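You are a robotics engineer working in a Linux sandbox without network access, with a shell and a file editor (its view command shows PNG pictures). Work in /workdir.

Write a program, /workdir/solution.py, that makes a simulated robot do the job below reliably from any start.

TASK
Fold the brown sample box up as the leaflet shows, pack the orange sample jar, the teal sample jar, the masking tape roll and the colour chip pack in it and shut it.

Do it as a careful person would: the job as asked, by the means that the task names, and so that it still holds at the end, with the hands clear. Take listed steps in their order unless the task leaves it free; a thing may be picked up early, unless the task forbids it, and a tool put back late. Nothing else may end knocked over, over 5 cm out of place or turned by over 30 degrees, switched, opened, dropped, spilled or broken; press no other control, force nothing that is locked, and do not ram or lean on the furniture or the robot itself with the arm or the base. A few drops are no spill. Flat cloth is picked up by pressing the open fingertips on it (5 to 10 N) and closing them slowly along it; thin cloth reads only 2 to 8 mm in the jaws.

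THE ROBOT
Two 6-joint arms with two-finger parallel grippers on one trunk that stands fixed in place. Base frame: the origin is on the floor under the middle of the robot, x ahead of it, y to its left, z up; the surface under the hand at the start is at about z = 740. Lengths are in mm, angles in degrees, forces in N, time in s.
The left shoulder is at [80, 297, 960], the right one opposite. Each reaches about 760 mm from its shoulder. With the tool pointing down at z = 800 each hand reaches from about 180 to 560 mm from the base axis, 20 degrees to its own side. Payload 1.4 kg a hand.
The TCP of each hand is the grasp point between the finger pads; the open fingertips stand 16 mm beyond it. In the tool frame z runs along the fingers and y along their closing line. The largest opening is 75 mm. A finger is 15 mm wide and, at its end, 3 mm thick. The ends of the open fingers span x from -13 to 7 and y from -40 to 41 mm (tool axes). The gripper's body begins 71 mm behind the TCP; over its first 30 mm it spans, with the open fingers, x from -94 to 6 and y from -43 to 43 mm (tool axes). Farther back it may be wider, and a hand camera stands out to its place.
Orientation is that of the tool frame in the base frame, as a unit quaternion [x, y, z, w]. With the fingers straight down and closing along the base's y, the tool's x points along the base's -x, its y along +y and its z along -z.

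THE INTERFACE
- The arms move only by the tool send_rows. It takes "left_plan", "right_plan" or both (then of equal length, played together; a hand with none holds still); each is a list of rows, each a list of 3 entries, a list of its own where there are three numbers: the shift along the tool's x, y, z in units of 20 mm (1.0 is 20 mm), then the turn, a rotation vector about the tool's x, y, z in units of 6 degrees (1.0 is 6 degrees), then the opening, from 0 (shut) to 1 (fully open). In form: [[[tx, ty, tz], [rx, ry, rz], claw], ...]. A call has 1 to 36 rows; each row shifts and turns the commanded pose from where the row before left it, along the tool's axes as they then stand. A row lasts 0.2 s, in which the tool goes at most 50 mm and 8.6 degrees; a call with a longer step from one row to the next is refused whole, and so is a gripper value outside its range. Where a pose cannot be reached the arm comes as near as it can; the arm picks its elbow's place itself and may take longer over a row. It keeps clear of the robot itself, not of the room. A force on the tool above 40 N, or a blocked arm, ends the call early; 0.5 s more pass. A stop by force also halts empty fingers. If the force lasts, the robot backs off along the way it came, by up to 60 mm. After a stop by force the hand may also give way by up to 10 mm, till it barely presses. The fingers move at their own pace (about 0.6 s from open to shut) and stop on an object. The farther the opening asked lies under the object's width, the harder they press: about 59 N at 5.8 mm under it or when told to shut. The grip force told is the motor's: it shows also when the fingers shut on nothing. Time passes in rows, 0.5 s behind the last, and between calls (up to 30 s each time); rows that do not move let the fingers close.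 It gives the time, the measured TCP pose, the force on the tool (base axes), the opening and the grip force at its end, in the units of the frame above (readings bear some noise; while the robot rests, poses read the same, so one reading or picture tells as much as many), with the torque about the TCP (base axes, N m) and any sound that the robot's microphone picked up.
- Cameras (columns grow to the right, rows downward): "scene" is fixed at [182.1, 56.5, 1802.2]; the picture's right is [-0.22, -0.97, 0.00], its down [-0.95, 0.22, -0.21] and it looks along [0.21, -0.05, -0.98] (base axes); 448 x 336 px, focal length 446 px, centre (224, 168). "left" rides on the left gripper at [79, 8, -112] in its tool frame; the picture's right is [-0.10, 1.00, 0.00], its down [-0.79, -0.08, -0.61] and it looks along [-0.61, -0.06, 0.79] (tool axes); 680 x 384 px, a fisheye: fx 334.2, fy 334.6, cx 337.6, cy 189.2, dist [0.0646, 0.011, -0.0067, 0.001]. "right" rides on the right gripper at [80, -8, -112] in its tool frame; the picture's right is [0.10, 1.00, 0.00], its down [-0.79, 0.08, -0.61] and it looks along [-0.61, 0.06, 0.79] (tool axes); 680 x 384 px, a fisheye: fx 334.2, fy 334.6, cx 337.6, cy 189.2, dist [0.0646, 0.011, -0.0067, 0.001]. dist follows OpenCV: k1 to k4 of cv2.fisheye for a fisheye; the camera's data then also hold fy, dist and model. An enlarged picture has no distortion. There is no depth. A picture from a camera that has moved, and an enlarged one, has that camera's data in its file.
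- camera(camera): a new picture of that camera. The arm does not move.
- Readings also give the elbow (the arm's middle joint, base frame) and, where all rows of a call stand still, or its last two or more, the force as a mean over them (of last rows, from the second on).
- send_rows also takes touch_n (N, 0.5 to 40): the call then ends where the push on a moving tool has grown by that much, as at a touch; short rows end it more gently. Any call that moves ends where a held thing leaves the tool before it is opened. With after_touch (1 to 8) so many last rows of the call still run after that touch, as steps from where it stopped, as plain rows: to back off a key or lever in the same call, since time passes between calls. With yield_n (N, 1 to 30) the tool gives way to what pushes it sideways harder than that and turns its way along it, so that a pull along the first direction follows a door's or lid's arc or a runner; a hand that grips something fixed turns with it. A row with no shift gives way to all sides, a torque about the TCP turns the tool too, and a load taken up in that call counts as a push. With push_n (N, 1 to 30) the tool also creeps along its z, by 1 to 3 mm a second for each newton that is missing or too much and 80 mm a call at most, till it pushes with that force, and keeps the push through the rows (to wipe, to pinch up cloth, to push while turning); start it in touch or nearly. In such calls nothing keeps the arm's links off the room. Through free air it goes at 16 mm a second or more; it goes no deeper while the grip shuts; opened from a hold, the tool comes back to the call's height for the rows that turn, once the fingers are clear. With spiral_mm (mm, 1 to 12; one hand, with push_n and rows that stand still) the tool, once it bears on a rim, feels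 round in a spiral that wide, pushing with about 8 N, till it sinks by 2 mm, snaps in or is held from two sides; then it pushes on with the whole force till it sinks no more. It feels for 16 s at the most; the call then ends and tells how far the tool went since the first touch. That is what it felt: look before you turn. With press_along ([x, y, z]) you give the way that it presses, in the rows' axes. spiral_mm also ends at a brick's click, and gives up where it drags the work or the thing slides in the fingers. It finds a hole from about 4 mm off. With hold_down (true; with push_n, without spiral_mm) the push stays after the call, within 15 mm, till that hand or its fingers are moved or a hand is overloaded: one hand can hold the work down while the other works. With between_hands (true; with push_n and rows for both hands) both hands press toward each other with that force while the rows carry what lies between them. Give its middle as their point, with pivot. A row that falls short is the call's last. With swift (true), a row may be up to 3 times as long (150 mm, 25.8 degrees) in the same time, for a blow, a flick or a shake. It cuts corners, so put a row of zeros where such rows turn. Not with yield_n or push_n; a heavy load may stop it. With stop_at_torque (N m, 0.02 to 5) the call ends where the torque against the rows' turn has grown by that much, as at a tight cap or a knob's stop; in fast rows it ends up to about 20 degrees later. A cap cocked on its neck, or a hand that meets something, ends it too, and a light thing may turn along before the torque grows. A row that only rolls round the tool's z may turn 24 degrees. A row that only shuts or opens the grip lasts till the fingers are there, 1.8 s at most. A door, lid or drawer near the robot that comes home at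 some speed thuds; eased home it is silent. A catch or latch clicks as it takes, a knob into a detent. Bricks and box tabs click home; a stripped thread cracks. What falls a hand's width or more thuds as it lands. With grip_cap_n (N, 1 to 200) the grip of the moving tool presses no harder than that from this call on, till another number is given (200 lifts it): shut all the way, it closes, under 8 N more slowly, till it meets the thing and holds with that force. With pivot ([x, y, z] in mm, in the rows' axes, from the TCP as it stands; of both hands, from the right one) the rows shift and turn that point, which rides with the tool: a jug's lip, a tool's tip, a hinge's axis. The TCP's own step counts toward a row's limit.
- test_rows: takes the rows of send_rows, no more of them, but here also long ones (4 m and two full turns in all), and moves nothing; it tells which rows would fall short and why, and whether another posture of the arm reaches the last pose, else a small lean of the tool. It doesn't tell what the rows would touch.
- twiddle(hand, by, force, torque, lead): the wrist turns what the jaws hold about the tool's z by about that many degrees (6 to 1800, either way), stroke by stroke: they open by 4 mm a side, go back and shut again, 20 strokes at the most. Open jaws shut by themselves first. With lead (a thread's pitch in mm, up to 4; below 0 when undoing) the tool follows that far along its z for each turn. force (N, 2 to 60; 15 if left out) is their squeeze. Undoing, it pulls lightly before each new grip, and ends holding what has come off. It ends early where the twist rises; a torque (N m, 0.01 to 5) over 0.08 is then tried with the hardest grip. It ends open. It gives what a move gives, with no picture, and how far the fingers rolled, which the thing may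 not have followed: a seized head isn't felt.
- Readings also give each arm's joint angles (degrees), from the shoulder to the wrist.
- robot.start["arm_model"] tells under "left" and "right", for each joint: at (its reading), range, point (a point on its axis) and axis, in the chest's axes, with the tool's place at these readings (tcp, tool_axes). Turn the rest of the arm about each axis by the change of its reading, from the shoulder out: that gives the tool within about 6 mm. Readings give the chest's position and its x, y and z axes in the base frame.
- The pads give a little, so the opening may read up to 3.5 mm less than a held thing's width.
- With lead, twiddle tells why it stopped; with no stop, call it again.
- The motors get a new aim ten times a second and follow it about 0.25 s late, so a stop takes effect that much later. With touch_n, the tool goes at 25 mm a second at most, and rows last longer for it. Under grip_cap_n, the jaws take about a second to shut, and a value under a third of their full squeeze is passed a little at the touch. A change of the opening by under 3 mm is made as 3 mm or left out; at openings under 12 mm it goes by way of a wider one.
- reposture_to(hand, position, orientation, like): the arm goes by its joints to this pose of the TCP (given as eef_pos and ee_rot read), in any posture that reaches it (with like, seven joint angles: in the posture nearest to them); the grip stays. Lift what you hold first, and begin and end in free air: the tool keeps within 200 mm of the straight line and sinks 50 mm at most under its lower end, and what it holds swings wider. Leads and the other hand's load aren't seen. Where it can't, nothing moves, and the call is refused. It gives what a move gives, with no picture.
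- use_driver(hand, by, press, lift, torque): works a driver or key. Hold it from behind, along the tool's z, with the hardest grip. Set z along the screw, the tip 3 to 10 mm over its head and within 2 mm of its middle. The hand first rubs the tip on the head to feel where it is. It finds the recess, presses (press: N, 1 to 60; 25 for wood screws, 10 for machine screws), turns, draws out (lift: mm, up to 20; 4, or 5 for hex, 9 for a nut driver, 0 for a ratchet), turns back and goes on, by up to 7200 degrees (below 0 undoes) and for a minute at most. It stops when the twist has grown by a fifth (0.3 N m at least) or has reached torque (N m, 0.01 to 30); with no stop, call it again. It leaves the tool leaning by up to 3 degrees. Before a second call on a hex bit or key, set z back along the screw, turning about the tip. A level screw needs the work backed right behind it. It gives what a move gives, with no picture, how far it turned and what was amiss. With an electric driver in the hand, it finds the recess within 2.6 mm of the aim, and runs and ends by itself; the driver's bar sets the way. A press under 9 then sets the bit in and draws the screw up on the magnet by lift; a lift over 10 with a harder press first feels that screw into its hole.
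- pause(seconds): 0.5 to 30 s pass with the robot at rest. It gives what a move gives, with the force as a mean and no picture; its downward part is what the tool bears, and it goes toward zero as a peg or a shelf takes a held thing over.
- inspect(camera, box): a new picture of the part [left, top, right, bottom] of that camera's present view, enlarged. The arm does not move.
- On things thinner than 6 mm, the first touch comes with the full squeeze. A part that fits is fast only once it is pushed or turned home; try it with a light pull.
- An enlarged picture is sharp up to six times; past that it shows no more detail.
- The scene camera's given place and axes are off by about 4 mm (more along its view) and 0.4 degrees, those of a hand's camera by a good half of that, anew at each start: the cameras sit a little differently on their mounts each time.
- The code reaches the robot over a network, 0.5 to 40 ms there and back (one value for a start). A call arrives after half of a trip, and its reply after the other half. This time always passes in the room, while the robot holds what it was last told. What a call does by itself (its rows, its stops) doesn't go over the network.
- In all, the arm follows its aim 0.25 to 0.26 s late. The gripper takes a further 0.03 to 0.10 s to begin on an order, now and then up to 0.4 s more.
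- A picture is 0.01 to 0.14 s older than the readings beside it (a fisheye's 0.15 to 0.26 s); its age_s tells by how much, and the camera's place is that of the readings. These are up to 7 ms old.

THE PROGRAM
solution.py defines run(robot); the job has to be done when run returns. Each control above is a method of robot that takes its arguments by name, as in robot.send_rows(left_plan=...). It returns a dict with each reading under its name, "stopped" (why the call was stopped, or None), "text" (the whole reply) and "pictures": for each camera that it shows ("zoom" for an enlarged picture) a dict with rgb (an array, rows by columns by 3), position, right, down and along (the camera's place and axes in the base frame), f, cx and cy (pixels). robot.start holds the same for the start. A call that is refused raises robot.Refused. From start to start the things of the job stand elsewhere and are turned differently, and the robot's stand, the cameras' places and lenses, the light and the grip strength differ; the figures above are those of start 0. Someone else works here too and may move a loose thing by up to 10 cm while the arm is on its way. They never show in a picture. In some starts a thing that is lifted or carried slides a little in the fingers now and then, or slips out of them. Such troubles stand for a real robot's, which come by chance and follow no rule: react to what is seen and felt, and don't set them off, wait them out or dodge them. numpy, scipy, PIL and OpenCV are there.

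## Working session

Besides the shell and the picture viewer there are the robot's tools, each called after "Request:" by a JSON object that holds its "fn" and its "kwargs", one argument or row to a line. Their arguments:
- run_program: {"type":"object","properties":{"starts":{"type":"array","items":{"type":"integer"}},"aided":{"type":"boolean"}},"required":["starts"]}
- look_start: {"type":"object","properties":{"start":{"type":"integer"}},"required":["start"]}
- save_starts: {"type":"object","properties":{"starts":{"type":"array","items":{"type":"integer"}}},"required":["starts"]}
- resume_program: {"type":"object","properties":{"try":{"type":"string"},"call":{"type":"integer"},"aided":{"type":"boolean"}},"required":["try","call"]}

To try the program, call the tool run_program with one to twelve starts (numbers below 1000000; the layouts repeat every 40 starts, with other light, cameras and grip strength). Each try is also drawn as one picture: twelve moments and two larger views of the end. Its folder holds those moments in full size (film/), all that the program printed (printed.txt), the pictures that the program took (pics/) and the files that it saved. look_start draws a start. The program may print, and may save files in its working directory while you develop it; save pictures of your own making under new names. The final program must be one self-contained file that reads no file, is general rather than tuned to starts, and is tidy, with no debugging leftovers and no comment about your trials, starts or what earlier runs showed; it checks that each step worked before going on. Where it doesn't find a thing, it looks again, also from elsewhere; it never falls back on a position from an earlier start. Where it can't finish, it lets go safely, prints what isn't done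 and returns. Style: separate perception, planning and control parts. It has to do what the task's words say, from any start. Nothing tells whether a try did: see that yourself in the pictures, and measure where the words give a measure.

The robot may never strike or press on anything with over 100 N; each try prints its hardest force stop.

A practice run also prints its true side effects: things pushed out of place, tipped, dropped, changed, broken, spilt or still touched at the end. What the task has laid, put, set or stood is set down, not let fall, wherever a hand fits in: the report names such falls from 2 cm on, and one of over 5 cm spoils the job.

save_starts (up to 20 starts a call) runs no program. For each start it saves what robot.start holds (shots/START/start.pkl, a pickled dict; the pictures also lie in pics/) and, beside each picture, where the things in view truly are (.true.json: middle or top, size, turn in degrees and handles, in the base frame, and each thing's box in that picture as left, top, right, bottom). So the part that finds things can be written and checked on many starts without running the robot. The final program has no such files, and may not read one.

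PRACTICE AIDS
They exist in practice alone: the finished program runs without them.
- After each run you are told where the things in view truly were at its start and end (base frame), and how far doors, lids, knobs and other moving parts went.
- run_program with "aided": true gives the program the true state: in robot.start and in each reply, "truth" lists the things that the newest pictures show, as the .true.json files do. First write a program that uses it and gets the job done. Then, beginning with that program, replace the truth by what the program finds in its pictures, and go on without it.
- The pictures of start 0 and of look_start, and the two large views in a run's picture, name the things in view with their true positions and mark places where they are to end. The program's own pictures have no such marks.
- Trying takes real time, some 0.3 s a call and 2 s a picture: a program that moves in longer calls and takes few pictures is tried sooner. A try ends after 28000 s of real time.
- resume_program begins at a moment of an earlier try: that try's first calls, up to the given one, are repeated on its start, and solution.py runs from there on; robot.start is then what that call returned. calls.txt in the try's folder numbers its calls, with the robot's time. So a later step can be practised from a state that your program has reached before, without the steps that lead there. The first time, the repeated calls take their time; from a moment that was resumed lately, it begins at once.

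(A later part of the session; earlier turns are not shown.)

Request:
{"fn": "run_program", "kwargs": {
  "starts": [483,487,490,491,497,499,501,502,503,508,510,513],
  "aided": false
}}

```text
start 483: the program ran to its end; ended at 1831 s after 900 calls; force stops 0; side effects: none; picture: runs/112_start483/film.png
truly, at the start (base frame, mm): brown sample box middle [326.0, -279.0, 741.0], turned 177.0 degrees; orange sample jar middle [289.0, 150.0, 759.0], turned -92.0 degrees; brown sample box inside top [326.0, -281.0, 743.0], turned 177.0 degrees; teal sample jar middle [286.0, 74.0, 759.0], turned -92.0 degrees; masking tape roll middle [379.0, 144.0, 753.0], turned 178.0 degrees; colour chip pack middle [376.0, 68.0, 753.0], turned -92.0 degrees; folded teal t-shirt middle [364.0, 328.0, 792.0], turned -90.0 degrees; folded teal t-shirt middle [377.0, 327.0, 771.0], turned -89.0 degrees; brown sample box front wall middle [331.0, -166.0, 741.0], turned to -0.0 degrees (shut 90.0, open 0.0); brown sample box wall top middle [332.0, -136.0, 741.0], turned to -0.0 degrees (shut 90.0, open 0.0); folded teal t-shirt middle [368.0, 330.0, 750.0], turned -91.0 degrees; brown sample box inner wall middle [334.0, -107.0, 741.0], turned to -0.0 degrees (shut 90.0, open 0.0); brown sample box right side middle [208.0, -274.0, 741.0], turned to 0.0 degrees (shut 90.0, open 0.0); brown sample box right front ear middle [213.0, -161.0, 741.0], turned to -0.0 degrees (shut 90.0, open 0.0); brown sample box left side middle [444.0, -285.0, 741.0], turned to 0.0 degrees (shut 90.0, open 0.0); brown sample box left front ear middle [449.0, -172.0, 741.0], turned to -0.0 degrees (shut 90.0, open 0.0)
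truly, at the end (base frame, mm): brown sample box middle [416.0, -191.0, 741.0], turned -180.0 degrees; orange sample jar middle [415.0, -234.0, 758.0], turned -152.0 degrees; teal sample jar middle [367.0, -237.0, 758.0], turned -93.0 degrees; masking tape roll middle [449.0, -169.0, 752.0], turned 159.0 degrees; colour chip pack middle [378.0, -166.0, 752.0], turned -149.0 degrees; folded teal t-shirt middle [364.0, 328.0, 792.0], turned -90.0 degrees; folded teal t-shirt middle [377.0, 327.0, 771.0], turned -89.0 degrees; folded teal t-shirt middle [368.0, 330.0, 750.0], turned -91.0 degrees; sanding block middle [307.0, -725.0, 758.0], turned -90.0 degrees; mini roller sleeve middle [217.0, -771.0, 770.0], turned 180.0 degrees; brown sample box right back ear middle [354.0, -275.0, 768.0], turned to 89.5 degrees (shut 90.0, open 0.0); brown sample box back wall middle [416.0, -279.0, 768.0], turned to 87.7 degrees (shut 90.0, open 0.0); stencil brush middle [217.0, -829.0, 781.0], turned 180.0 degrees; brown sample box right lid wing middle [329.0, -196.0, 770.0], turned to 88.9 degrees (shut 90.0, open 0.0); brown sample box right side middle [325.0, -191.0, 768.0], turned to 89.7 degrees (shut 90.0, open 0.0); brown sample box lid middle [416.0, -198.0, 791.0], turned to 94.6 degrees (shut 90.0, open 0.0)
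truly, parts that move: brown sample box front wall turns from 90 (shut) to 0 (open) degrees: -0 at the start, -0.1 to 91.2 on the way, 89.5 at the end; brown sample box wall top turns from 90 (shut) to 0 (open) degrees: -0 at the start, -0.5 to 97.4 on the way, 92.3 at the end; brown sample box inner wall turns from 90 (shut) to 0 (open) degrees: -0 at the start, -0 to 109.1 on the way, 86.9 at the end; brown sample box right side turns from 90 (shut) to 0 (open) degrees: 0 at the start, 0 to 145.1 on the way, 89.7 at the end; brown sample box right front ear turns from 90 (shut) to 0 (open) degrees: -0 at the start, -24.5 to 146.4 on the way, 89.6 at the end; brown sample box left side turns from 90 (shut) to 0 (open) degrees: 0 at the start, 0 to 145.8 on the way, 89.7 at the end; brown sample box left front ear turns from 90 (shut) to 0 (open) degrees: -0 at the start, -22.3 to 144.6 on the way, 89.6 at the end; brown sample box right back ear turns from 90 (shut) to 0 (open) degrees: 0 at the start, -24.5 to 142.8 on the way, 89.5 at the end

start 487: the program ran to its end; ended at 1816 s after 878 calls; force stops 0; side effects: none; picture: runs/112_start487/film.png
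truly, at the start (base frame, mm): brown sample box middle [455.0, -166.0, 741.0], turned -162.0 degrees; orange sample jar middle [484.0, 243.0, 759.0], turned -90.0 degrees; brown sample box inside top [455.0, -167.0, 743.0], turned -162.0 degrees; teal sample jar middle [484.0, 167.0, 759.0], turned -90.0 degrees; masking tape roll middle [574.0, 241.0, 753.0], turned 180.0 degrees; colour chip pack middle [574.0, 165.0, 753.0], turned -90.0 degrees; brown sample box right front ear middle [308.0, -95.0, 741.0], turned to -0.0 degrees (shut 90.0, open 0.0); brown sample box right side middle [342.0, -202.0, 741.0], turned to 0.0 degrees (shut 90.0, open 0.0); brown sample box front wall middle [420.0, -58.0, 741.0], turned to -0.0 degrees (shut 90.0, open 0.0); brown sample box wall top middle [411.0, -29.0, 741.0], turned to 0.0 degrees (shut 90.0, open 0.0); brown sample box inner wall middle [402.0, -2.0, 741.0], turned to 0.0 degrees (shut 90.0, open 0.0); folded teal t-shirt middle [514.0, 428.0, 792.0], turned -90.0 degrees; brown sample box right back ear middle [377.0, -309.0, 741.0], turned to 0.0 degrees (shut 90.0, open 0.0); folded teal t-shirt middle [527.0, 427.0, 771.0], turned -89.0 degrees; folded teal t-shirt middle [518.0, 430.0, 750.0], turned -91.0 degrees; brown sample box left front ear middle [532.0, -22.0, 741.0], turned to -0.0 degrees (shut 90.0, open 0.0)
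truly, at the end (base frame, mm): brown sample box middle [434.0, -78.0, 741.0], turned 175.0 degrees; orange sample jar middle [447.0, -127.0, 758.0], turned -134.0 degrees; teal sample jar middle [382.0, -117.0, 758.0], turned -76.0 degrees; masking tape roll middle [478.0, -52.0, 752.0], turned 175.0 degrees; colour chip pack middle [399.0, -48.0, 752.0], turned -54.0 degrees; mini roller sleeve middle [367.0, -671.0, 770.0], turned 180.0 degrees; folded teal t-shirt middle [514.0, 428.0, 792.0], turned -90.0 degrees; stencil brush middle [367.0, -729.0, 781.0], turned 180.0 degrees; folded teal t-shirt middle [527.0, 427.0, 771.0], turned -89.0 degrees; sanding block middle [457.0, -625.0, 758.0], turned -90.0 degrees; folded teal t-shirt middle [518.0, 430.0, 750.0], turned -91.0 degrees; pink tape roll middle [367.0, -796.0, 749.0], turned 180.0 degrees; picking tray middle [532.0, 205.0, 747.0], turned -90.0 degrees
truly, parts that move: brown sample box right front ear turns from 90 (shut) to 0 (open) degrees: -0 at the start, -27.9 to 145.8 on the way, 89.6 at the end; brown sample box right side turns from 90 (shut) to 0 (open) degrees: 0 at the start, 0 to 146.7 on the way, 89.7 at the end; brown sample box front wall turns from 90 (shut) to 0 (open) degrees: -0 at the start, -0.2 to 90.6 on the way, 89.5 at the end; brown sample box wall top turns from 90 (shut) to 0 (open) degrees: 0 at the start, -0.3 to 89.7 on the way, 86 at the end; brown sample box inner wall turns from 90 (shut) to 0 (open) degrees: 0 at the start, 0 to 119.9 on the way, 93.3 at the end; brown sample box right back ear turns from 90 (shut) to 0 (open) degrees: 0 at the start, -27.9 to 147.5 on the way, 89.5 at the end; brown sample box left front ear turns from 90 (shut) to 0 (open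) degrees: -0 at the start, -27.8 to 144.9 on the way, 89.6 at the end; brown sample box back wall turns from 90 (shut) to 0 (open) degrees: -0 at the start, -0.8 to 90.5 on the way, 87.7 at the end

start 490: the program ran to its end; ended at 1765 s after 868 calls; force stops 0; side effects: none; picture: runs/112_start490/film.png
truly, at the start (base frame, mm): brown sample box middle [484.0, -261.0, 741.0], turned -161.0 degrees; orange sample jar middle [491.0, 92.0, 759.0], turned -96.0 degrees; brown sample box inside top [484.0, -263.0, 743.0], turned -161.0 degrees; teal sample jar middle [483.0, 17.0, 759.0], turned -96.0 degrees; masking tape roll middle [581.0, 81.0, 753.0], turned 174.0 degrees; colour chip pack middle [573.0, 5.0, 753.0], turned -96.0 degrees; brown sample box right front ear middle [335.0, -195.0, 741.0], turned to -0.0 degrees (shut 90.0, open 0.0); brown sample box inner wall middle [427.0, -99.0, 741.0], turned to 0.0 degrees (shut 90.0, open 0.0); brown sample box wall top middle [436.0, -126.0, 741.0], turned to 0.0 degrees (shut 90.0, open 0.0); brown sample box front wall middle [446.0, -155.0, 741.0], turned to -0.0 degrees (shut 90.0, open 0.0); brown sample box right side middle [372.0, -301.0, 741.0], turned to -0.0 degrees (shut 90.0, open 0.0); brown sample box left front ear middle [558.0, -116.0, 741.0], turned to -0.0 degrees (shut 90.0, open 0.0); picking tray middle [535.0, 49.0, 747.0], turned -96.0 degrees; brown sample box right back ear middle [410.0, -407.0, 741.0], turned to 0.0 degrees (shut 90.0, open 0.0); brown sample box left side middle [595.0, -222.0, 741.0], turned to 0.0 degrees (shut 90.0, open 0.0); brown sample box back wall middle [521.0, -368.0, 741.0], turned to -0.0 degrees (shut 90.0,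 open 0.0)
truly, at the end (base frame, mm): brown sample box middle [436.0, -227.0, 741.0], turned 174.0 degrees; orange sample jar middle [430.0, -271.0, 758.0], turned -121.0 degrees; teal sample jar middle [381.0, -266.0, 758.0], turned 139.0 degrees; masking tape roll middle [470.0, -206.0, 752.0], turned 169.0 degrees; colour chip pack middle [406.0, -206.0, 752.0], turned 27.0 degrees; folded teal t-shirt middle [514.0, 328.0, 792.0], turned -90.0 degrees; brown sample box right back ear middle [366.0, -303.0, 768.0], turned to 89.5 degrees (shut 90.0, open 0.0); folded teal t-shirt middle [527.0, 327.0, 771.0], turned -89.0 degrees; folded teal t-shirt middle [518.0, 330.0, 750.0], turned -91.0 degrees; brown sample box back wall middle [428.0, -314.0, 768.0], turned to 88.0 degrees (shut 90.0, open 0.0); mini roller sleeve middle [367.0, -771.0, 770.0], turned 180.0 degrees; sanding block middle [457.0, -725.0, 758.0], turned -90.0 degrees; brown sample box right lid wing middle [349.0, -222.0, 770.0], turned to 89.1 degrees (shut 90.0, open 0.0); brown sample box right side middle [345.0, -218.0, 768.0], turned to 89.6 degrees (shut 90.0, open 0.0); stencil brush middle [367.0, -829.0, 781.0], turned 180.0 degrees; brown sample box lid middle [436.0, -233.0, 791.0], turned to 94.3 degrees (shut 90.0, open 0.0)
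truly, parts that move: brown sample box right front ear turns from 90 (shut) to 0 (open) degrees: -0 at the start, -28.4 to 145.9 on the way, 89.6 at the end; brown sample box inner wall turns from 90 (shut) to 0 (open) degrees: 0 at the start, 0 to 122.1 on the way, 92 at the end; brown sample box wall top turns from 90 (shut) to 0 (open) degrees: 0 at the start, -0.3 to 91.1 on the way, 87.3 at the end; brown sample box front wall turns from 90 (shut) to 0 (open) degrees: -0 at the start, -0.3 to 90.5 on the way, 89.5 at the end; brown sample box right side turns from 90 (shut) to 0 (open) degrees: -0 at the start, -0 to 148.4 on the way, 89.6 at the end; brown sample box left front ear turns from 90 (shut) to 0 (open) degrees: -0 at the start, -27.8 to 146.3 on the way, 89.6 at the end; brown sample box right back ear turns from 90 (shut) to 0 (open) degrees: 0 at the start, -28.8 to 147.8 on the way, 89.5 at the end; brown sample box left side turns from 90 (shut) to 0 (open) degrees: 0 at the start, 0 to 147.8 on the way, 89.6 at the end

start 491: the program ran to its end; ended at 2649 s after 1262 calls; force stops 2, the hardest at 43 N; side effects: none; picture: runs/112_start491/film.png
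truly, at the start (base frame, mm): brown sample box middle [372.0, -251.0, 741.0], turned -177.0 degrees; orange sample jar middle [351.0, 112.0, 759.0], turned -86.0 degrees; brown sample box inside top [372.0, -252.0, 743.0], turned -177.0 degrees; teal sample jar middle [357.0, 36.0, 759.0], turned -86.0 degrees; masking tape roll middle [441.0, 117.0, 753.0], turned -176.0 degrees; colour chip pack middle [447.0, 41.0, 753.0], turned -86.0 degrees; brown sample box right front ear middle [248.0, -145.0, 741.0], turned to -0.0 degrees (shut 90.0, open 0.0); brown sample box front wall middle [365.0, -138.0, 741.0], turned to -0.0 degrees (shut 90.0, open 0.0); brown sample box wall top middle [364.0, -108.0, 741.0], turned to -0.0 degrees (shut 90.0, open 0.0); folded teal t-shirt middle [414.0, 328.0, 792.0], turned -90.0 degrees; brown sample box inner wall middle [362.0, -78.0, 741.0], turned to -0.0 degrees (shut 90.0, open 0.0); brown sample box right side middle [254.0, -257.0, 741.0], turned to 0.0 degrees (shut 90.0, open 0.0); folded teal t-shirt middle [427.0, 327.0, 771.0], turned -89.0 degrees; folded teal t-shirt middle [418.0, 330.0, 750.0], turned -91.0 degrees; brown sample box left front ear middle [483.0, -132.0, 741.0], turned to -0.0 degrees (shut 90.0, open 0.0); brown sample box left side middle [490.0, -244.0, 741.0], turned to 0.0 degrees (shut 90.0, open 0.0)
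truly, at the end (base frame, mm): brown sample box middle [415.0, -196.0, 741.0], turned 175.0 degrees; orange sample jar middle [403.0, -241.0, 758.0], turned -113.0 degrees; brown sample box inside top [415.0, -197.0, 743.0], turned 175.0 degrees; teal sample jar middle [350.0, -231.0, 758.0], turned 93.0 degrees; masking tape roll middle [458.0, -174.0, 752.0], turned 142.0 degrees; colour chip pack middle [379.0, -172.0, 752.0], turned 165.0 degrees; folded teal t-shirt middle [414.0, 328.0, 792.0], turned -90.0 degrees; folded teal t-shirt middle [427.0, 327.0, 771.0], turned -89.0 degrees; folded teal t-shirt middle [418.0, 330.0, 750.0], turned -91.0 degrees; mini roller sleeve middle [267.0, -771.0, 770.0], turned 180.0 degrees; sanding block middle [357.0, -725.0, 758.0], turned -90.0 degrees; brown sample box right back ear middle [346.0, -273.0, 768.0], turned to 89.5 degrees (shut 90.0, open 0.0); brown sample box back wall middle [407.0, -283.0, 768.0], turned to 87.7 degrees (shut 90.0, open 0.0); stencil brush middle [267.0, -829.0, 781.0], turned 180.0 degrees; brown sample box right lid wing middle [328.0, -192.0, 770.0], turned to 89.1 degrees (shut 90.0, open 0.0); brown sample box right side middle [324.0, -187.0, 768.0], turned to 89.7 degrees (shut 90.0, open 0.0)
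truly, parts that move: brown sample box right front ear turns from 90 (shut) to 0 (open) degrees: -0 at the start, -60 to 147.6 on the way, 89.6 at the end; brown sample box front wall turns from 90 (shut) to 0 (open) degrees: -0 at the start, -0.2 to 90.6 on the way, 89.5 at the end; brown sample box wall top turns from 90 (shut) to 0 (open) degrees: -0 at the start, -0.6 to 94.4 on the way, 90.1 at the end; brown sample box inner wall turns from 90 (shut) to 0 (open) degrees: -0 at the start, -0 to 129.8 on the way, 89.8 at the end; brown sample box right side turns from 90 (shut) to 0 (open) degrees: 0 at the start, 0 to 155.4 on the way, 89.7 at the end; brown sample box left front ear turns from 90 (shut) to 0 (open) degrees: -0 at the start, -24.8 to 145.5 on the way, 89.6 at the end; brown sample box left side turns from 90 (shut) to 0 (open) degrees: 0 at the start, 0 to 146.7 on the way, 89.7 at the end; brown sample box right back ear turns from 90 (shut) to 0 (open) degrees: 0 at the start, -59.9 to 145.2 on the way, 89.5 at the end

start 497: the program ran to its end; ended at 2066 s after 959 calls; force stops 0; side effects: none; picture: runs/112_start497/film.png
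truly, at the start (base frame, mm): brown sample box middle [404.0, -114.0, 741.0], turned -171.0 degrees; orange sample jar middle [305.0, 228.0, 759.0], turned -87.0 degrees; brown sample box inside top [404.0, -115.0, 743.0], turned -171.0 degrees; teal sample jar middle [309.0, 152.0, 759.0], turned -87.0 degrees; masking tape roll middle [395.0, 231.0, 753.0], turned -177.0 degrees; colour chip pack middle [399.0, 155.0, 753.0], turned -87.0 degrees; picking tray middle [355.0, 193.0, 747.0], turned -87.0 degrees; brown sample box right front ear middle [270.0, -21.0, 741.0], turned to -0.0 degrees (shut 90.0, open 0.0); brown sample box right side middle [287.0, -132.0, 741.0], turned to -0.0 degrees (shut 90.0, open 0.0); brown sample box front wall middle [386.0, -2.0, 741.0], turned to -0.0 degrees (shut 90.0, open 0.0); brown sample box wall top middle [382.0, 28.0, 741.0], turned to 0.0 degrees (shut 90.0, open 0.0); brown sample box inner wall middle [377.0, 57.0, 741.0], turned to 0.0 degrees (shut 90.0, open 0.0); brown sample box right back ear middle [305.0, -243.0, 741.0], turned to 0.0 degrees (shut 90.0, open 0.0); folded teal t-shirt middle [364.0, 478.0, 792.0], turned -90.0 degrees; brown sample box back wall middle [422.0, -226.0, 741.0], turned to -0.0 degrees (shut 90.0, open 0.0); folded teal t-shirt middle [377.0, 477.0, 771.0], turned -89.0 degrees
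truly, at the end (base frame, mm): brown sample box middle [370.0, -96.0, 741.0], turned 170.0 degrees; orange sample jar middle [305.0, 228.0, 759.0], turned -87.0 degrees; brown sample box inside top [370.0, -97.0, 743.0], turned 170.0 degrees; teal sample jar middle [324.0, -132.0, 758.0], turned -57.0 degrees; masking tape roll middle [419.0, -74.0, 752.0], turned 155.0 degrees; colour chip pack middle [337.0, -61.0, 752.0], turned -158.0 degrees; brown sample box lid flap middle [322.0, -360.0, 880.0], turned to 59.9 degrees (shut 90.0, open 0.0); folded teal t-shirt middle [364.0, 478.0, 792.0], turned -90.0 degrees; folded teal t-shirt middle [377.0, 477.0, 771.0], turned -89.0 degrees; folded teal t-shirt middle [368.0, 480.0, 750.0], turned -91.0 degrees; mini roller sleeve middle [217.0, -621.0, 770.0], turned 180.0 degrees; sanding block middle [307.0, -575.0, 758.0], turned -90.0 degrees; stencil brush middle [217.0, -679.0, 781.0], turned 180.0 degrees; brown sample box right lid wing middle [251.0, -269.0, 834.0], turned to 91.0 degrees (shut 90.0, open 0.0); brown sample box lid middle [334.0, -293.0, 814.0], turned to -1.6 degrees (shut 90.0, open 0.0); brown sample box left lid wing middle [422.0, -300.0, 834.0], turned to 89.0 degrees (shut 90.0, open 0.0)
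truly, parts that move: brown sample box right front ear turns from 90 (shut) to 0 (open) degrees: -0 at the start, -29.7 to 147.1 on the way, 89.6 at the end; brown sample box right side turns from 90 (shut) to 0 (open) degrees: -0 at the start, -0 to 148.8 on the way, 89.1 at the end; brown sample box front wall turns from 90 (shut) to 0 (open) degrees: -0 at the start, -0.2 to 90.7 on the way, 89.5 at the end; brown sample box wall top turns from 90 (shut) to 0 (open) degrees: 0 at the start, -0.7 to 91.8 on the way, 89.5 at the end; brown sample box inner wall turns from 90 (shut) to 0 (open) degrees: 0 at the start, 0 to 110.6 on the way, 89.8 at the end; brown sample box right back ear turns from 90 (shut) to 0 (open) degrees: 0 at the start, -30.2 to 143.9 on the way, 84.5 at the end; brown sample box back wall turns from 90 (shut) to 0 (open) degrees: -0 at the start, -0.7 to 40.5 on the way, 33.7 at the end; brown sample box right lid wing turns from 90 (shut) to 0 (open) degrees: 0 at the start, 0 to 152.5 on the way, 91 at the end
Stopped because the orange sample jar could not be put in the box. Not done: packing the things, shutting the lid.

start 499: the program ran to its end; ended at 1815 s after 881 calls; force stops 1, the hardest at 40 N; side effects: none; picture: runs/112_start499/film.png
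truly, at the start (base frame, mm): brown sample box middle [432.0, -148.0, 741.0], turned 179.0 degrees; orange sample jar middle [400.0, 226.0, 759.0], turned -99.0 degrees; brown sample box inside top [432.0, -150.0, 743.0], turned 179.0 degrees; teal sample jar middle [389.0, 151.0, 759.0], turned -99.0 degrees; masking tape roll middle [489.0, 210.0, 753.0], turned 171.0 degrees; colour chip pack middle [478.0, 135.0, 753.0], turned -99.0 degrees; brown sample box right front ear middle [315.0, -34.0, 741.0], turned to -0.0 degrees (shut 90.0, open 0.0); folded teal t-shirt middle [414.0, 428.0, 792.0], turned -90.0 degrees; brown sample box right side middle [313.0, -146.0, 741.0], turned to 0.0 degrees (shut 90.0, open 0.0); folded teal t-shirt middle [427.0, 427.0, 771.0], turned -89.0 degrees; folded teal t-shirt middle [418.0, 430.0, 750.0], turned -91.0 degrees; brown sample box front wall middle [433.0, -35.0, 741.0], turned to -0.0 degrees (shut 90.0, open 0.0); brown sample box wall top middle [434.0, -5.0, 741.0], turned to 0.0 degrees (shut 90.0, open 0.0); brown sample box right back ear middle [312.0, -259.0, 741.0], turned to 0.0 degrees (shut 90.0, open 0.0); brown sample box inner wall middle [434.0, 24.0, 741.0], turned to 0.0 degrees (shut 90.0, open 0.0); brown sample box back wall middle [430.0, -261.0, 742.0], turned to 0.0 degrees (shut 90.0, open 0.0)
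truly, at the end (base frame, mm): brown sample box middle [370.0, -92.0, 741.0], turned -176.0 degrees; orange sample jar middle [387.0, -133.0, 758.0], turned -134.0 degrees; brown sample box inside top [370.0, -94.0, 743.0], turned -176.0 degrees; teal sample jar middle [326.0, -138.0, 758.0], turned -56.0 degrees; masking tape roll middle [407.0, -66.0, 752.0], turned 151.0 degrees; colour chip pack middle [334.0, -76.0, 752.0], turned -145.0 degrees; folded teal t-shirt middle [414.0, 428.0, 792.0], turned -90.0 degrees; folded teal t-shirt middle [427.0, 427.0, 771.0], turned -89.0 degrees; mini roller sleeve middle [267.0, -671.0, 770.0], turned 180.0 degrees; folded teal t-shirt middle [418.0, 430.0, 750.0], turned -91.0 degrees; sanding block middle [357.0, -625.0, 758.0], turned -90.0 degrees; stencil brush middle [267.0, -729.0, 781.0], turned 180.0 degrees; pink tape roll middle [267.0, -796.0, 749.0], turned 180.0 degrees; picking tray middle [442.0, 181.0, 747.0], turned -99.0 degrees; brown sample box right back ear middle [314.0, -180.0, 768.0], turned to 89.5 degrees (shut 90.0, open 0.0); brown sample box back wall middle [376.0, -180.0, 768.0], turned to 87.7 degrees (shut 90.0, open 0.0)
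truly, parts that move: brown sample box right front ear turns from 90 (shut) to 0 (open) degrees: -0 at the start, -23.4 to 141.5 on the way, 89.6 at the end; brown sample box right side turns from 90 (shut) to 0 (open) degrees: 0 at the start, 0 to 146.3 on the way, 89.7 at the end; brown sample box front wall turns from 90 (shut) to 0 (open) degrees: -0 at the start, -0.2 to 91.2 on the way, 89.5 at the end; brown sample box wall top turns from 90 (shut) to 0 (open) degrees: 0 at the start, -0.2 to 91.1 on the way, 87.9 at the end; brown sample box right back ear turns from 90 (shut) to 0 (open) degrees: 0 at the start, -23.7 to 146.5 on the way, 89.5 at the end; brown sample box inner wall turns from 90 (shut) to 0 (open) degrees: 0 at the start, 0 to 124.9 on the way, 91.4 at the end; brown sample box back wall turns from 90 (shut) to 0 (open) degrees: 0 at the start, -1.3 to 90.5 on the way, 87.7 at the end; brown sample box lid turns from 90 (shut) to 0 (open) degrees: -0 at the start, -0.8 to 94.6 on the way, 94.6 at the end

start 501: the program ran to its end; ended at 1990 s after 983 calls; force stops 0; side effects: none; picture: runs/112_start501/film.png
truly, at the start (base frame, mm): brown sample box middle [396.0, -242.0, 741.0], turned 157.0 degrees; orange sample jar middle [322.0, 130.0, 759.0], turned -85.0 degrees; brown sample box inside top [395.0, -243.0, 743.0], turned 157.0 degrees; teal sample jar middle [329.0, 55.0, 759.0], turned -85.0 degrees; masking tape roll middle [412.0, 136.0, 753.0], turned -175.0 degrees; colour chip pack middle [418.0, 61.0, 753.0], turned -85.0 degrees; brown sample box right side middle [287.0, -196.0, 741.0], turned to 0.0 degrees (shut 90.0, open 0.0); brown sample box right front ear middle [330.0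, -92.0, 741.0], turned to -0.0 degrees (shut 90.0, open 0.0); picking tray middle [373.0, 97.0, 747.0], turned -85.0 degrees; brown sample box front wall middle [439.0, -137.0, 741.0], turned to -0.0 degrees (shut 90.0, open 0.0); brown sample box wall top middle [451.0, -109.0, 741.0], turned to -0.0 degrees (shut 90.0, open 0.0); brown sample box right back ear middle [243.0, -300.0, 741.0], turned to 0.0 degrees (shut 90.0, open 0.0); brown sample box inner wall middle [462.0, -82.0, 741.0], turned to -0.0 degrees (shut 90.0, open 0.0); brown sample box back wall middle [352.0, -346.0, 741.0], turned to -0.0 degrees (shut 90.0, open 0.0); folded teal t-shirt middle [414.0, 328.0, 792.0], turned -90.0 degrees; brown sample box left side middle [505.0, -287.0, 741.0], turned to 0.0 degrees (shut 90.0, open 0.0)
truly, at the end (base frame, mm): brown sample box middle [422.0, -183.0, 741.0], turned 163.0 degrees; orange sample jar middle [412.0, -227.0, 758.0], turned -116.0 degrees; brown sample box inside top [421.0, -185.0, 743.0], turned 163.0 degrees; teal sample jar middle [357.0, -212.0, 758.0], turned 139.0 degrees; masking tape roll middle [455.0, -176.0, 752.0], turned 150.0 degrees; colour chip pack middle [397.0, -148.0, 752.0], turned -89.0 degrees; folded teal t-shirt middle [414.0, 328.0, 792.0], turned -90.0 degrees; folded teal t-shirt middle [427.0, 327.0, 771.0], turned -89.0 degrees; folded teal t-shirt middle [418.0, 330.0, 750.0], turned -91.0 degrees; mini roller sleeve middle [267.0, -771.0, 770.0], turned 180.0 degrees; sanding block middle [357.0, -725.0, 758.0], turned -90.0 degrees; brown sample box right back ear middle [338.0, -245.0, 768.0], turned to 89.5 degrees (shut 90.0, open 0.0); stencil brush middle [267.0, -829.0, 781.0], turned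 180.0 degrees; brown sample box back wall middle [396.0, -267.0, 768.0], turned to 87.7 degrees (shut 90.0, open 0.0); picking tray middle [381.0, 100.0, 747.0], turned -84.0 degrees; brown sample box lid middle [420.0, -190.0, 791.0], turned to 94.6 degrees (shut 90.0, open 0.0)
truly, parts that move: brown sample box right side turns from 90 (shut) to 0 (open) degrees: 0 at the start, 0 to 143.4 on the way, 89.8 at the end; brown sample box right front ear turns from 90 (shut) to 0 (open) degrees: -0 at the start, -20.2 to 143.5 on the way, 89.6 at the end; brown sample box front wall turns from 90 (shut) to 0 (open) degrees: -0 at the start, -0.2 to 91.6 on the way, 89.5 at the end; brown sample box wall top turns from 90 (shut) to 0 (open) degrees: -0 at the start, -0.3 to 90.5 on the way, 87.2 at the end; brown sample box right back ear turns from 90 (shut) to 0 (open) degrees: 0 at the start, -20.1 to 144.5 on the way, 89.5 at the end; brown sample box inner wall turns from 90 (shut) to 0 (open) degrees: -0 at the start, -0 to 129.7 on the way, 92.1 at the end; brown sample box back wall turns from 90 (shut) to 0 (open) degrees: -0 at the start, -0.9 to 90.5 on the way, 87.7 at the end; brown sample box left side turns from 90 (shut) to 0 (open) degrees: 0 at the start, 0 to 146.9 on the way, 89.8 at the end

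start 502: the program ran to its end; ended at 1754 s after 839 calls; force stops 1, the hardest at 40 N; side effects: none; picture: runs/112_start502/film.png
truly, at the start (base frame, mm): brown sample box middle [435.0, -171.0, 741.0], turned 166.0 degrees; orange sample jar middle [479.0, 208.0, 759.0], turned -86.0 degrees; brown sample box inside top [434.0, -173.0, 743.0], turned 166.0 degrees; teal sample jar middle [484.0, 132.0, 759.0], turned -86.0 degrees; masking tape roll middle [569.0, 212.0, 753.0], turned -176.0 degrees; colour chip pack middle [574.0, 136.0, 753.0], turned -86.0 degrees; brown sample box right side middle [320.0, -143.0, 741.0], turned to 0.0 degrees (shut 90.0, open 0.0); brown sample box right back ear middle [293.0, -252.0, 741.0], turned to 0.0 degrees (shut 90.0, open 0.0); brown sample box right front ear middle [347.0, -33.0, 741.0], turned to -0.0 degrees (shut 90.0, open 0.0); folded teal t-shirt middle [464.0, 428.0, 792.0], turned -90.0 degrees; brown sample box back wall middle [407.0, -281.0, 741.0], turned to -0.0 degrees (shut 90.0, open 0.0); brown sample box front wall middle [462.0, -61.0, 741.0], turned to -0.0 degrees (shut 90.0, open 0.0); folded teal t-shirt middle [477.0, 427.0, 771.0], turned -89.0 degrees; brown sample box wall top middle [469.0, -32.0, 741.0], turned to -0.0 degrees (shut 90.0, open 0.0); folded teal t-shirt middle [468.0, 430.0, 750.0], turned -91.0 degrees; brown sample box inner wall middle [476.0, -4.0, 741.0], turned to -0.0 degrees (shut 90.0, open 0.0)
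truly, at the end (base frame, mm): brown sample box middle [423.0, -111.0, 741.0], turned 177.0 degrees; orange sample jar middle [433.0, -157.0, 758.0], turned -109.0 degrees; brown sample box inside top [422.0, -113.0, 743.0], turned 177.0 degrees; teal sample jar middle [371.0, -154.0, 758.0], turned -89.0 degrees; masking tape roll middle [462.0, -85.0, 752.0], turned 173.0 degrees; colour chip pack middle [387.0, -85.0, 752.0], turned 170.0 degrees; folded teal t-shirt middle [464.0, 428.0, 792.0], turned -90.0 degrees; mini roller sleeve middle [317.0, -671.0, 770.0], turned 180.0 degrees; folded teal t-shirt middle [477.0, 427.0, 771.0], turned -89.0 degrees; sanding block middle [407.0, -625.0, 758.0], turned -90.0 degrees; stencil brush middle [317.0, -729.0, 781.0], turned 180.0 degrees; folded teal t-shirt middle [468.0, 430.0, 750.0], turned -91.0 degrees; pink tape roll middle [317.0, -796.0, 749.0], turned 180.0 degrees; brown sample box right back ear middle [356.0, -191.0, 768.0], turned to 89.5 degrees (shut 90.0, open 0.0); brown sample box back wall middle [418.0, -199.0, 768.0], turned to 87.7 degrees (shut 90.0, open 0.0)
truly, parts that move: brown sample box right side turns from 90 (shut) to 0 (open) degrees: 0 at the start, 0 to 146.7 on the way, 89.7 at the end; brown sample box right back ear turns from 90 (shut) to 0 (open) degrees: 0 at the start, -27.9 to 145.5 on the way, 89.5 at the end; brown sample box right front ear turns from 90 (shut) to 0 (open) degrees: -0 at the start, -27.9 to 143.2 on the way, 89.6 at the end; brown sample box back wall turns from 90 (shut) to 0 (open) degrees: -0 at the start, -0.7 to 90.5 on the way, 87.7 at the end; brown sample box front wall turns from 90 (shut) to 0 (open) degrees: -0 at the start, -0.1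 to 90.9 on the way, 89.5 at the end; brown sample box wall top turns from 90 (shut) to 0 (open) degrees: -0 at the start, -0.3 to 87.6 on the way, 84.4 at the end; brown sample box inner wall turns from 90 (shut) to 0 (open) degrees: -0 at the start, -0 to 121.4 on the way, 94.8 at the end; brown sample box right lid wing turns from 90 (shut) to 0 (open) degrees: 0 at the start, 0 to 154.5 on the way, 91.6 at the end

start 503: the program ran to its end; ended at 2036 s after 1016 calls; force stops 2, the hardest at 40 N; side effects: none; picture: runs/112_start503/film.png
truly, at the start (base frame, mm): brown sample box middle [381.0, -243.0, 741.0], turned -164.0 degrees; orange sample jar middle [400.0, 135.0, 759.0], turned -107.0 degrees; brown sample box inside top [381.0, -245.0, 743.0], turned -164.0 degrees; teal sample jar middle [378.0, 62.0, 759.0], turned -107.0 degrees; masking tape roll middle [486.0, 106.0, 753.0], turned 163.0 degrees; colour chip pack middle [463.0, 33.0, 753.0], turned -107.0 degrees; folded teal t-shirt middle [414.0, 328.0, 792.0], turned -90.0 degrees; brown sample box right front ear middle [236.0, -169.0, 741.0], turned to -0.0 degrees (shut 90.0, open 0.0); brown sample box front wall middle [349.0, -135.0, 741.0], turned to -0.0 degrees (shut 90.0, open 0.0); brown sample box right side middle [267.0, -277.0, 741.0], turned to -0.0 degrees (shut 90.0, open 0.0); brown sample box wall top middle [340.0, -106.0, 741.0], turned to 0.0 degrees (shut 90.0, open 0.0); folded teal t-shirt middle [427.0, 327.0, 771.0], turned -89.0 degrees; brown sample box inner wall middle [332.0, -78.0, 741.0], turned to 0.0 degrees (shut 90.0, open 0.0); folded teal t-shirt middle [418.0, 330.0, 750.0], turned -91.0 degrees; brown sample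 box right back ear middle [299.0, -385.0, 741.0], turned to 0.0 degrees (shut 90.0, open 0.0); brown sample box left front ear middle [462.0, -102.0, 741.0], turned to -0.0 degrees (shut 90.0, open 0.0)
truly, at the end (base frame, mm): brown sample box middle [440.0, -238.0, 741.0], turned 175.0 degrees; orange sample jar middle [434.0, -283.0, 758.0], turned -131.0 degrees; teal sample jar middle [385.0, -280.0, 758.0], turned 146.0 degrees; masking tape roll middle [472.0, -224.0, 752.0], turned 175.0 degrees; colour chip pack middle [408.0, -210.0, 752.0], turned 26.0 degrees; folded teal t-shirt middle [414.0, 328.0, 792.0], turned -90.0 degrees; folded teal t-shirt middle [427.0, 327.0, 771.0], turned -89.0 degrees; folded teal t-shirt middle [418.0, 330.0, 750.0], turned -91.0 degrees; brown sample box right back ear middle [371.0, -316.0, 768.0], turned to 89.6 degrees (shut 90.0, open 0.0); sanding block middle [357.0, -725.0, 758.0], turned -90.0 degrees; brown sample box back wall middle [433.0, -325.0, 768.0], turned to 87.7 degrees (shut 90.0, open 0.0); mini roller sleeve middle [267.0, -771.0, 770.0], turned 180.0 degrees; brown sample box right lid wing middle [354.0, -235.0, 771.0], turned to 92.7 degrees (shut 90.0, open 0.0); brown sample box right side middle [349.0, -230.0, 768.0], turned to 89.6 degrees (shut 90.0, open 0.0); brown sample box lid middle [440.0, -245.0, 792.0], turned to 94.0 degrees (shut 90.0, open 0.0); stencil brush middle [267.0, -829.0, 781.0], turned 180.0 degrees
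truly, parts that move: brown sample box right front ear turns from 90 (shut) to 0 (open) degrees: -0 at the start, -36.1 to 143.5 on the way, 89.6 at the end; brown sample box front wall turns from 90 (shut) to 0 (open) degrees: -0 at the start, -0.8 to 90.5 on the way, 89.6 at the end; brown sample box right side turns from 90 (shut) to 0 (open) degrees: -0 at the start, -0 to 148.7 on the way, 89.6 at the end; brown sample box wall top turns from 90 (shut) to 0 (open) degrees: 0 at the start, -1.5 to 82.9 on the way, 80 at the end; brown sample box inner wall turns from 90 (shut) to 0 (open) degrees: 0 at the start, 0 to 130.1 on the way, 99.1 at the end; brown sample box right back ear turns from 90 (shut) to 0 (open) degrees: 0 at the start, -36.1 to 146.1 on the way, 89.6 at the end; brown sample box left front ear turns from 90 (shut) to 0 (open) degrees: -0 at the start, -27.8 to 146.6 on the way, 89.6 at the end; brown sample box back wall turns from 90 (shut) to 0 (open) degrees: -0 at the start, -0.8 to 90.5 on the way, 87.7 at the end

start 508: the program ran to its end; ended at 1912 s after 920 calls; force stops 1, the hardest at 40 N; side effects: none; picture: runs/112_start508/film.png
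truly, at the start (base frame, mm): brown sample box middle [358.0, -108.0, 741.0], turned -175.0 degrees; orange sample jar middle [381.0, 236.0, 759.0], turned -103.0 degrees; brown sample box inside top [359.0, -110.0, 743.0], turned -175.0 degrees; teal sample jar middle [364.0, 162.0, 759.0], turned -103.0 degrees; masking tape roll middle [468.0, 214.0, 753.0], turned 167.0 degrees; colour chip pack middle [452.0, 140.0, 753.0], turned -103.0 degrees; brown sample box right front ear middle [232.0, -6.0, 741.0], turned to -0.0 degrees (shut 90.0, open 0.0); brown sample box right side middle [241.0, -118.0, 741.0], turned to -0.0 degrees (shut 90.0, open 0.0); brown sample box front wall middle [349.0, 5.0, 741.0], turned to -0.0 degrees (shut 90.0, open 0.0); picking tray middle [419.0, 188.0, 747.0], turned -103.0 degrees; brown sample box wall top middle [347.0, 34.0, 741.0], turned to 0.0 degrees (shut 90.0, open 0.0); folded teal t-shirt middle [364.0, 428.0, 792.0], turned -90.0 degrees; brown sample box inner wall middle [344.0, 64.0, 741.0], turned to 0.0 degrees (shut 90.0, open 0.0); folded teal t-shirt middle [377.0, 427.0, 771.0], turned -89.0 degrees; brown sample box right back ear middle [250.0, -230.0, 741.0], turned to 0.0 degrees (shut 90.0, open 0.0); folded teal t-shirt middle [368.0, 430.0, 750.0], turned -91.0 degrees
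truly, at the end (base frame, mm): brown sample box middle [361.0, -81.0, 741.0], turned -178.0 degrees; orange sample jar middle [375.0, -129.0, 758.0], turned -119.0 degrees; brown sample box inside top [361.0, -83.0, 743.0], turned -178.0 degrees; teal sample jar middle [317.0, -129.0, 758.0], turned -98.0 degrees; masking tape roll middle [396.0, -58.0, 752.0], turned 10.0 degrees; colour chip pack middle [320.0, -61.0, 752.0], turned -147.0 degrees; folded teal t-shirt middle [364.0, 428.0, 792.0], turned -90.0 degrees; folded teal t-shirt middle [377.0, 427.0, 771.0], turned -89.0 degrees; folded teal t-shirt middle [368.0, 430.0, 750.0], turned -91.0 degrees; sanding block middle [307.0, -625.0, 758.0], turned -90.0 degrees; mini roller sleeve middle [217.0, -671.0, 770.0], turned 180.0 degrees; stencil brush middle [217.0, -729.0, 781.0], turned 180.0 degrees; pink tape roll middle [217.0, -796.0, 749.0], turned 180.0 degrees; picking tray middle [419.0, 188.0, 747.0], turned -103.0 degrees; brown sample box right back ear middle [302.0, -167.0, 768.0], turned to 89.6 degrees (shut 90.0, open 0.0); wooden caddy middle [428.0, -825.0, 775.0], turned -90.0 degrees
truly, parts that move: brown sample box right front ear turns from 90 (shut) to 0 (open) degrees: -0 at the start, -63.8 to 144.2 on the way, 89.6 at the end; brown sample box right side turns from 90 (shut) to 0 (open) degrees: -0 at the start, -0 to 156.7 on the way, 89.7 at the end; brown sample box front wall turns from 90 (shut) to 0 (open) degrees: -0 at the start, -0.2 to 90.6 on the way, 89.5 at the end; brown sample box wall top turns from 90 (shut) to 0 (open) degrees: 0 at the start, -0.4 to 90.5 on the way, 87.3 at the end; brown sample box inner wall turns from 90 (shut) to 0 (open) degrees: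 0 at the start, 0 to 119.5 on the way, 92 at the end; brown sample box right back ear turns from 90 (shut) to 0 (open) degrees: 0 at the start, -63.8 to 145.2 on the way, 89.6 at the end; brown sample box back wall turns from 90 (shut) to 0 (open) degrees: -0 at the start, -1.6 to 90.5 on the way, 87.8 at the end; brown sample box right lid wing turns from 90 (shut) to 0 (open) degrees: 0 at the start, 0 to 146.4 on the way, 88.1 at the end

start 510: the program ran to its end; ended at 1728 s after 843 calls; force stops 0; side effects: none; picture: runs/112_start510/film.png
truly, at the start (base frame, mm): brown sample box middle [528.0, -240.0, 741.0], turned 157.0 degrees; orange sample jar middle [539.0, 129.0, 759.0], turned -119.0 degrees; brown sample box inside top [527.0, -241.0, 743.0], turned 157.0 degrees; teal sample jar middle [502.0, 63.0, 759.0], turned -119.0 degrees; masking tape roll middle [617.0, 85.0, 753.0], turned 151.0 degrees; colour chip pack middle [581.0, 18.0, 753.0], turned -119.0 degrees; brown sample box right side middle [419.0, -193.0, 741.0], turned to 0.0 degrees (shut 90.0, open 0.0); brown sample box right back ear middle [375.0, -297.0, 741.0], turned to 0.0 degrees (shut 90.0, open 0.0); brown sample box right front ear middle [464.0, -90.0, 741.0], turned to -0.0 degrees (shut 90.0, open 0.0); folded teal t-shirt middle [514.0, 328.0, 792.0], turned -90.0 degrees; folded teal t-shirt middle [527.0, 327.0, 771.0], turned -89.0 degrees; folded teal t-shirt middle [518.0, 330.0, 750.0], turned -91.0 degrees; brown sample box right lid wing middle [340.0, -404.0, 741.0], turned to 0.0 degrees (shut 90.0, open 0.0); brown sample box back wall middle [483.0, -344.0, 741.0], turned to -0.0 degrees (shut 90.0, open 0.0); brown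 sample box front wall middle [573.0, -136.0, 741.0], turned to -0.0 degrees (shut 90.0, open 0.0); brown sample box wall top middle [584.0, -108.0, 741.0], turned to -0.0 degrees (shut 90.0, open 0.0)
truly, at the end (base frame, mm): brown sample box middle [426.0, -167.0, 741.0], turned 174.0 degrees; orange sample jar middle [433.0, -213.0, 758.0], turned -125.0 degrees; brown sample box inside top [426.0, -169.0, 743.0], turned 174.0 degrees; teal sample jar middle [378.0, -205.0, 758.0], turned -13.0 degrees; masking tape roll middle [470.0, -144.0, 752.0], turned 165.0 degrees; colour chip pack middle [390.0, -143.0, 752.0], turned 166.0 degrees; folded teal t-shirt middle [514.0, 328.0, 792.0], turned -90.0 degrees; mini roller sleeve middle [367.0, -771.0, 770.0], turned 180.0 degrees; folded teal t-shirt middle [527.0, 327.0, 771.0], turned -89.0 degrees; folded teal t-shirt middle [518.0, 330.0, 750.0], turned -91.0 degrees; brown sample box right back ear middle [356.0, -244.0, 768.0], turned to 89.5 degrees (shut 90.0, open 0.0); sanding block middle [457.0, -725.0, 758.0], turned -90.0 degrees; brown sample box back wall middle [417.0, -254.0, 768.0], turned to 87.8 degrees (shut 90.0, open 0.0); stencil brush middle [367.0, -829.0, 781.0], turned 180.0 degrees; brown sample box right lid wing middle [340.0, -163.0, 770.0], turned to 92.2 degrees (shut 90.0, open 0.0); brown sample box lid middle [425.0, -174.0, 791.0], turned to 94.5 degrees (shut 90.0, open 0.0)
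truly, parts that move: brown sample box right side turns from 90 (shut) to 0 (open) degrees: 0 at the start, 0 to 145.5 on the way, 89.7 at the end; brown sample box right back ear turns from 90 (shut) to 0 (open) degrees: 0 at the start, -25.7 to 146.5 on the way, 89.5 at the end; brown sample box right front ear turns from 90 (shut) to 0 (open) degrees: -0 at the start, -25.7 to 145.8 on the way, 89.6 at the end; brown sample box right lid wing turns from 90 (shut) to 0 (open) degrees: 0 at the start, 0 to 155.5 on the way, 92.2 at the end; brown sample box back wall turns from 90 (shut) to 0 (open) degrees: -0 at the start, -0.7 to 90.5 on the way, 87.8 at the end; brown sample box front wall turns from 90 (shut) to 0 (open) degrees: -0 at the start, -0.2 to 90.6 on the way, 89.5 at the end; brown sample box wall top turns from 90 (shut) to 0 (open) degrees: -0 at the start, -1 to 91.6 on the way, 89.4 at the end; brown sample box lid turns from 90 (shut) to 0 (open) degrees: 0 at the start, -0.8 to 94.6 on the way, 94.5 at the end

start 513: the program ran to its end; ended at 1944 s after 946 calls; force stops 3, the hardest at 40 N; side effects: none; picture: runs/112_start513/film.png
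truly, at the start (base frame, mm): brown sample box middle [386.0, -114.0, 741.0], turned -167.0 degrees; orange sample jar middle [391.0, 246.0, 759.0], turned -73.0 degrees; brown sample box inside top [387.0, -116.0, 743.0], turned -167.0 degrees; teal sample jar middle [412.0, 173.0, 759.0], turned -73.0 degrees; masking tape roll middle [478.0, 270.0, 753.0], turned -163.0 degrees; colour chip pack middle [499.0, 197.0, 753.0], turned -73.0 degrees; brown sample box right front ear middle [245.0, -32.0, 741.0], turned to -0.0 degrees (shut 90.0, open 0.0); brown sample box right side middle [271.0, -142.0, 741.0], turned to -0.0 degrees (shut 90.0, open 0.0); brown sample box front wall middle [360.0, -4.0, 741.0], turned to -0.0 degrees (shut 90.0, open 0.0); brown sample box wall top middle [353.0, 25.0, 741.0], turned to 0.0 degrees (shut 90.0, open 0.0); picking tray middle [448.0, 223.0, 747.0], turned -73.0 degrees; brown sample box inner wall middle [346.0, 54.0, 741.0], turned to 0.0 degrees (shut 90.0, open 0.0); brown sample box right back ear middle [297.0, -251.0, 741.0], turned to 0.0 degrees (shut 90.0, open 0.0); folded teal t-shirt middle [414.0, 478.0, 792.0], turned -90.0 degrees; brown sample box left front ear middle [475.0, 22.0, 741.0], turned to -0.0 degrees (shut 90.0, open 0.0); brown sample box back wall middle [412.0, -225.0, 741.0], turned to -0.0 degrees (shut 90.0, open 0.0)
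truly, at the end (base frame, mm): brown sample box middle [366.0, -108.0, 741.0], turned 180.0 degrees; orange sample jar middle [377.0, -153.0, 758.0], turned -134.0 degrees; brown sample box inside top [366.0, -109.0, 743.0], turned 180.0 degrees; teal sample jar middle [317.0, -150.0, 758.0], turned -33.0 degrees; masking tape roll middle [405.0, -81.0, 752.0], turned 157.0 degrees; colour chip pack middle [330.0, -89.0, 752.0], turned -150.0 degrees; folded teal t-shirt middle [414.0, 478.0, 792.0], turned -90.0 degrees; mini roller sleeve middle [267.0, -621.0, 770.0], turned 180.0 degrees; folded teal t-shirt middle [427.0, 477.0, 771.0], turned -89.0 degrees; stencil brush middle [267.0, -679.0, 781.0], turned 180.0 degrees; sanding block middle [357.0, -575.0, 758.0], turned -90.0 degrees; folded teal t-shirt middle [418.0, 480.0, 750.0], turned -91.0 degrees; pink tape roll middle [267.0, -746.0, 749.0], turned 180.0 degrees; picking tray middle [448.0, 223.0, 747.0], turned -73.0 degrees; green tape roll middle [267.0, -829.0, 749.0], turned 180.0 degrees; brown sample box right back ear middle [303.0, -191.0, 768.0], turned to 89.6 degrees (shut 90.0, open 0.0)
truly, parts that move: brown sample box right front ear turns from 90 (shut) to 0 (open) degrees: -0 at the start, -24.1 to 146.6 on the way, 89.6 at the end; brown sample box right side turns from 90 (shut) to 0 (open) degrees: -0 at the start, -0 to 144.9 on the way, 89.6 at the end; brown sample box front wall turns from 90 (shut) to 0 (open) degrees: -0 at the start, -0.4 to 90.7 on the way, 89.5 at the end; brown sample box wall top turns from 90 (shut) to 0 (open) degrees: 0 at the start, -1.5 to 90.3 on the way, 86.9 at the end; brown sample box inner wall turns from 90 (shut) to 0 (open) degrees: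 0 at the start, 0 to 128.7 on the way, 92.3 at the end; brown sample box right back ear turns from 90 (shut) to 0 (open) degrees: 0 at the start, -24.1 to 145 on the way, 89.6 at the end; brown sample box left front ear turns from 90 (shut) to 0 (open) degrees: -0 at the start, -27.8 to 145.7 on the way, 89.6 at the end; brown sample box back wall turns from 90 (shut) to 0 (open) degrees: -0 at the start, -1.1 to 90.5 on the way, 87.7 at the end
```

```bash
cd /workdir; cmp solution.py solution_112.py && echo same; wc -l solution.py fin/*; ls runs | tail -14; ls runs/112_start497; ls runs/112_start497/pics | wc -l; cat runs/112_start497/printed.txt; tail -5 runs/112_start497/calls.txt
```

```text
same
  2351 solution.py
   196 fin/a_geometry.py
   169 fin/b_model.py
   530 fin/c_vision.py
   243 fin/d_control.py
   623 fin/e_planning.py
   590 fin/f_job.py
  4702 total
111_start474
111_start476
112_start483
112_start487
112_start490
112_start491
112_start497
112_start499
112_start501
112_start502
112_start503
112_start508
112_start510
112_start513
calls.txt
film
film.png
pics
printed.txt
solution.py
328
Stopped because the orange sample jar could not be put in the box. Not done: packing the things, shutting the lid.
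955 2058.7 s pause
956 2058.7 s camera
957 2060.2 s pause
958 2060.2 s camera
959 2066.0 s send_rows
```

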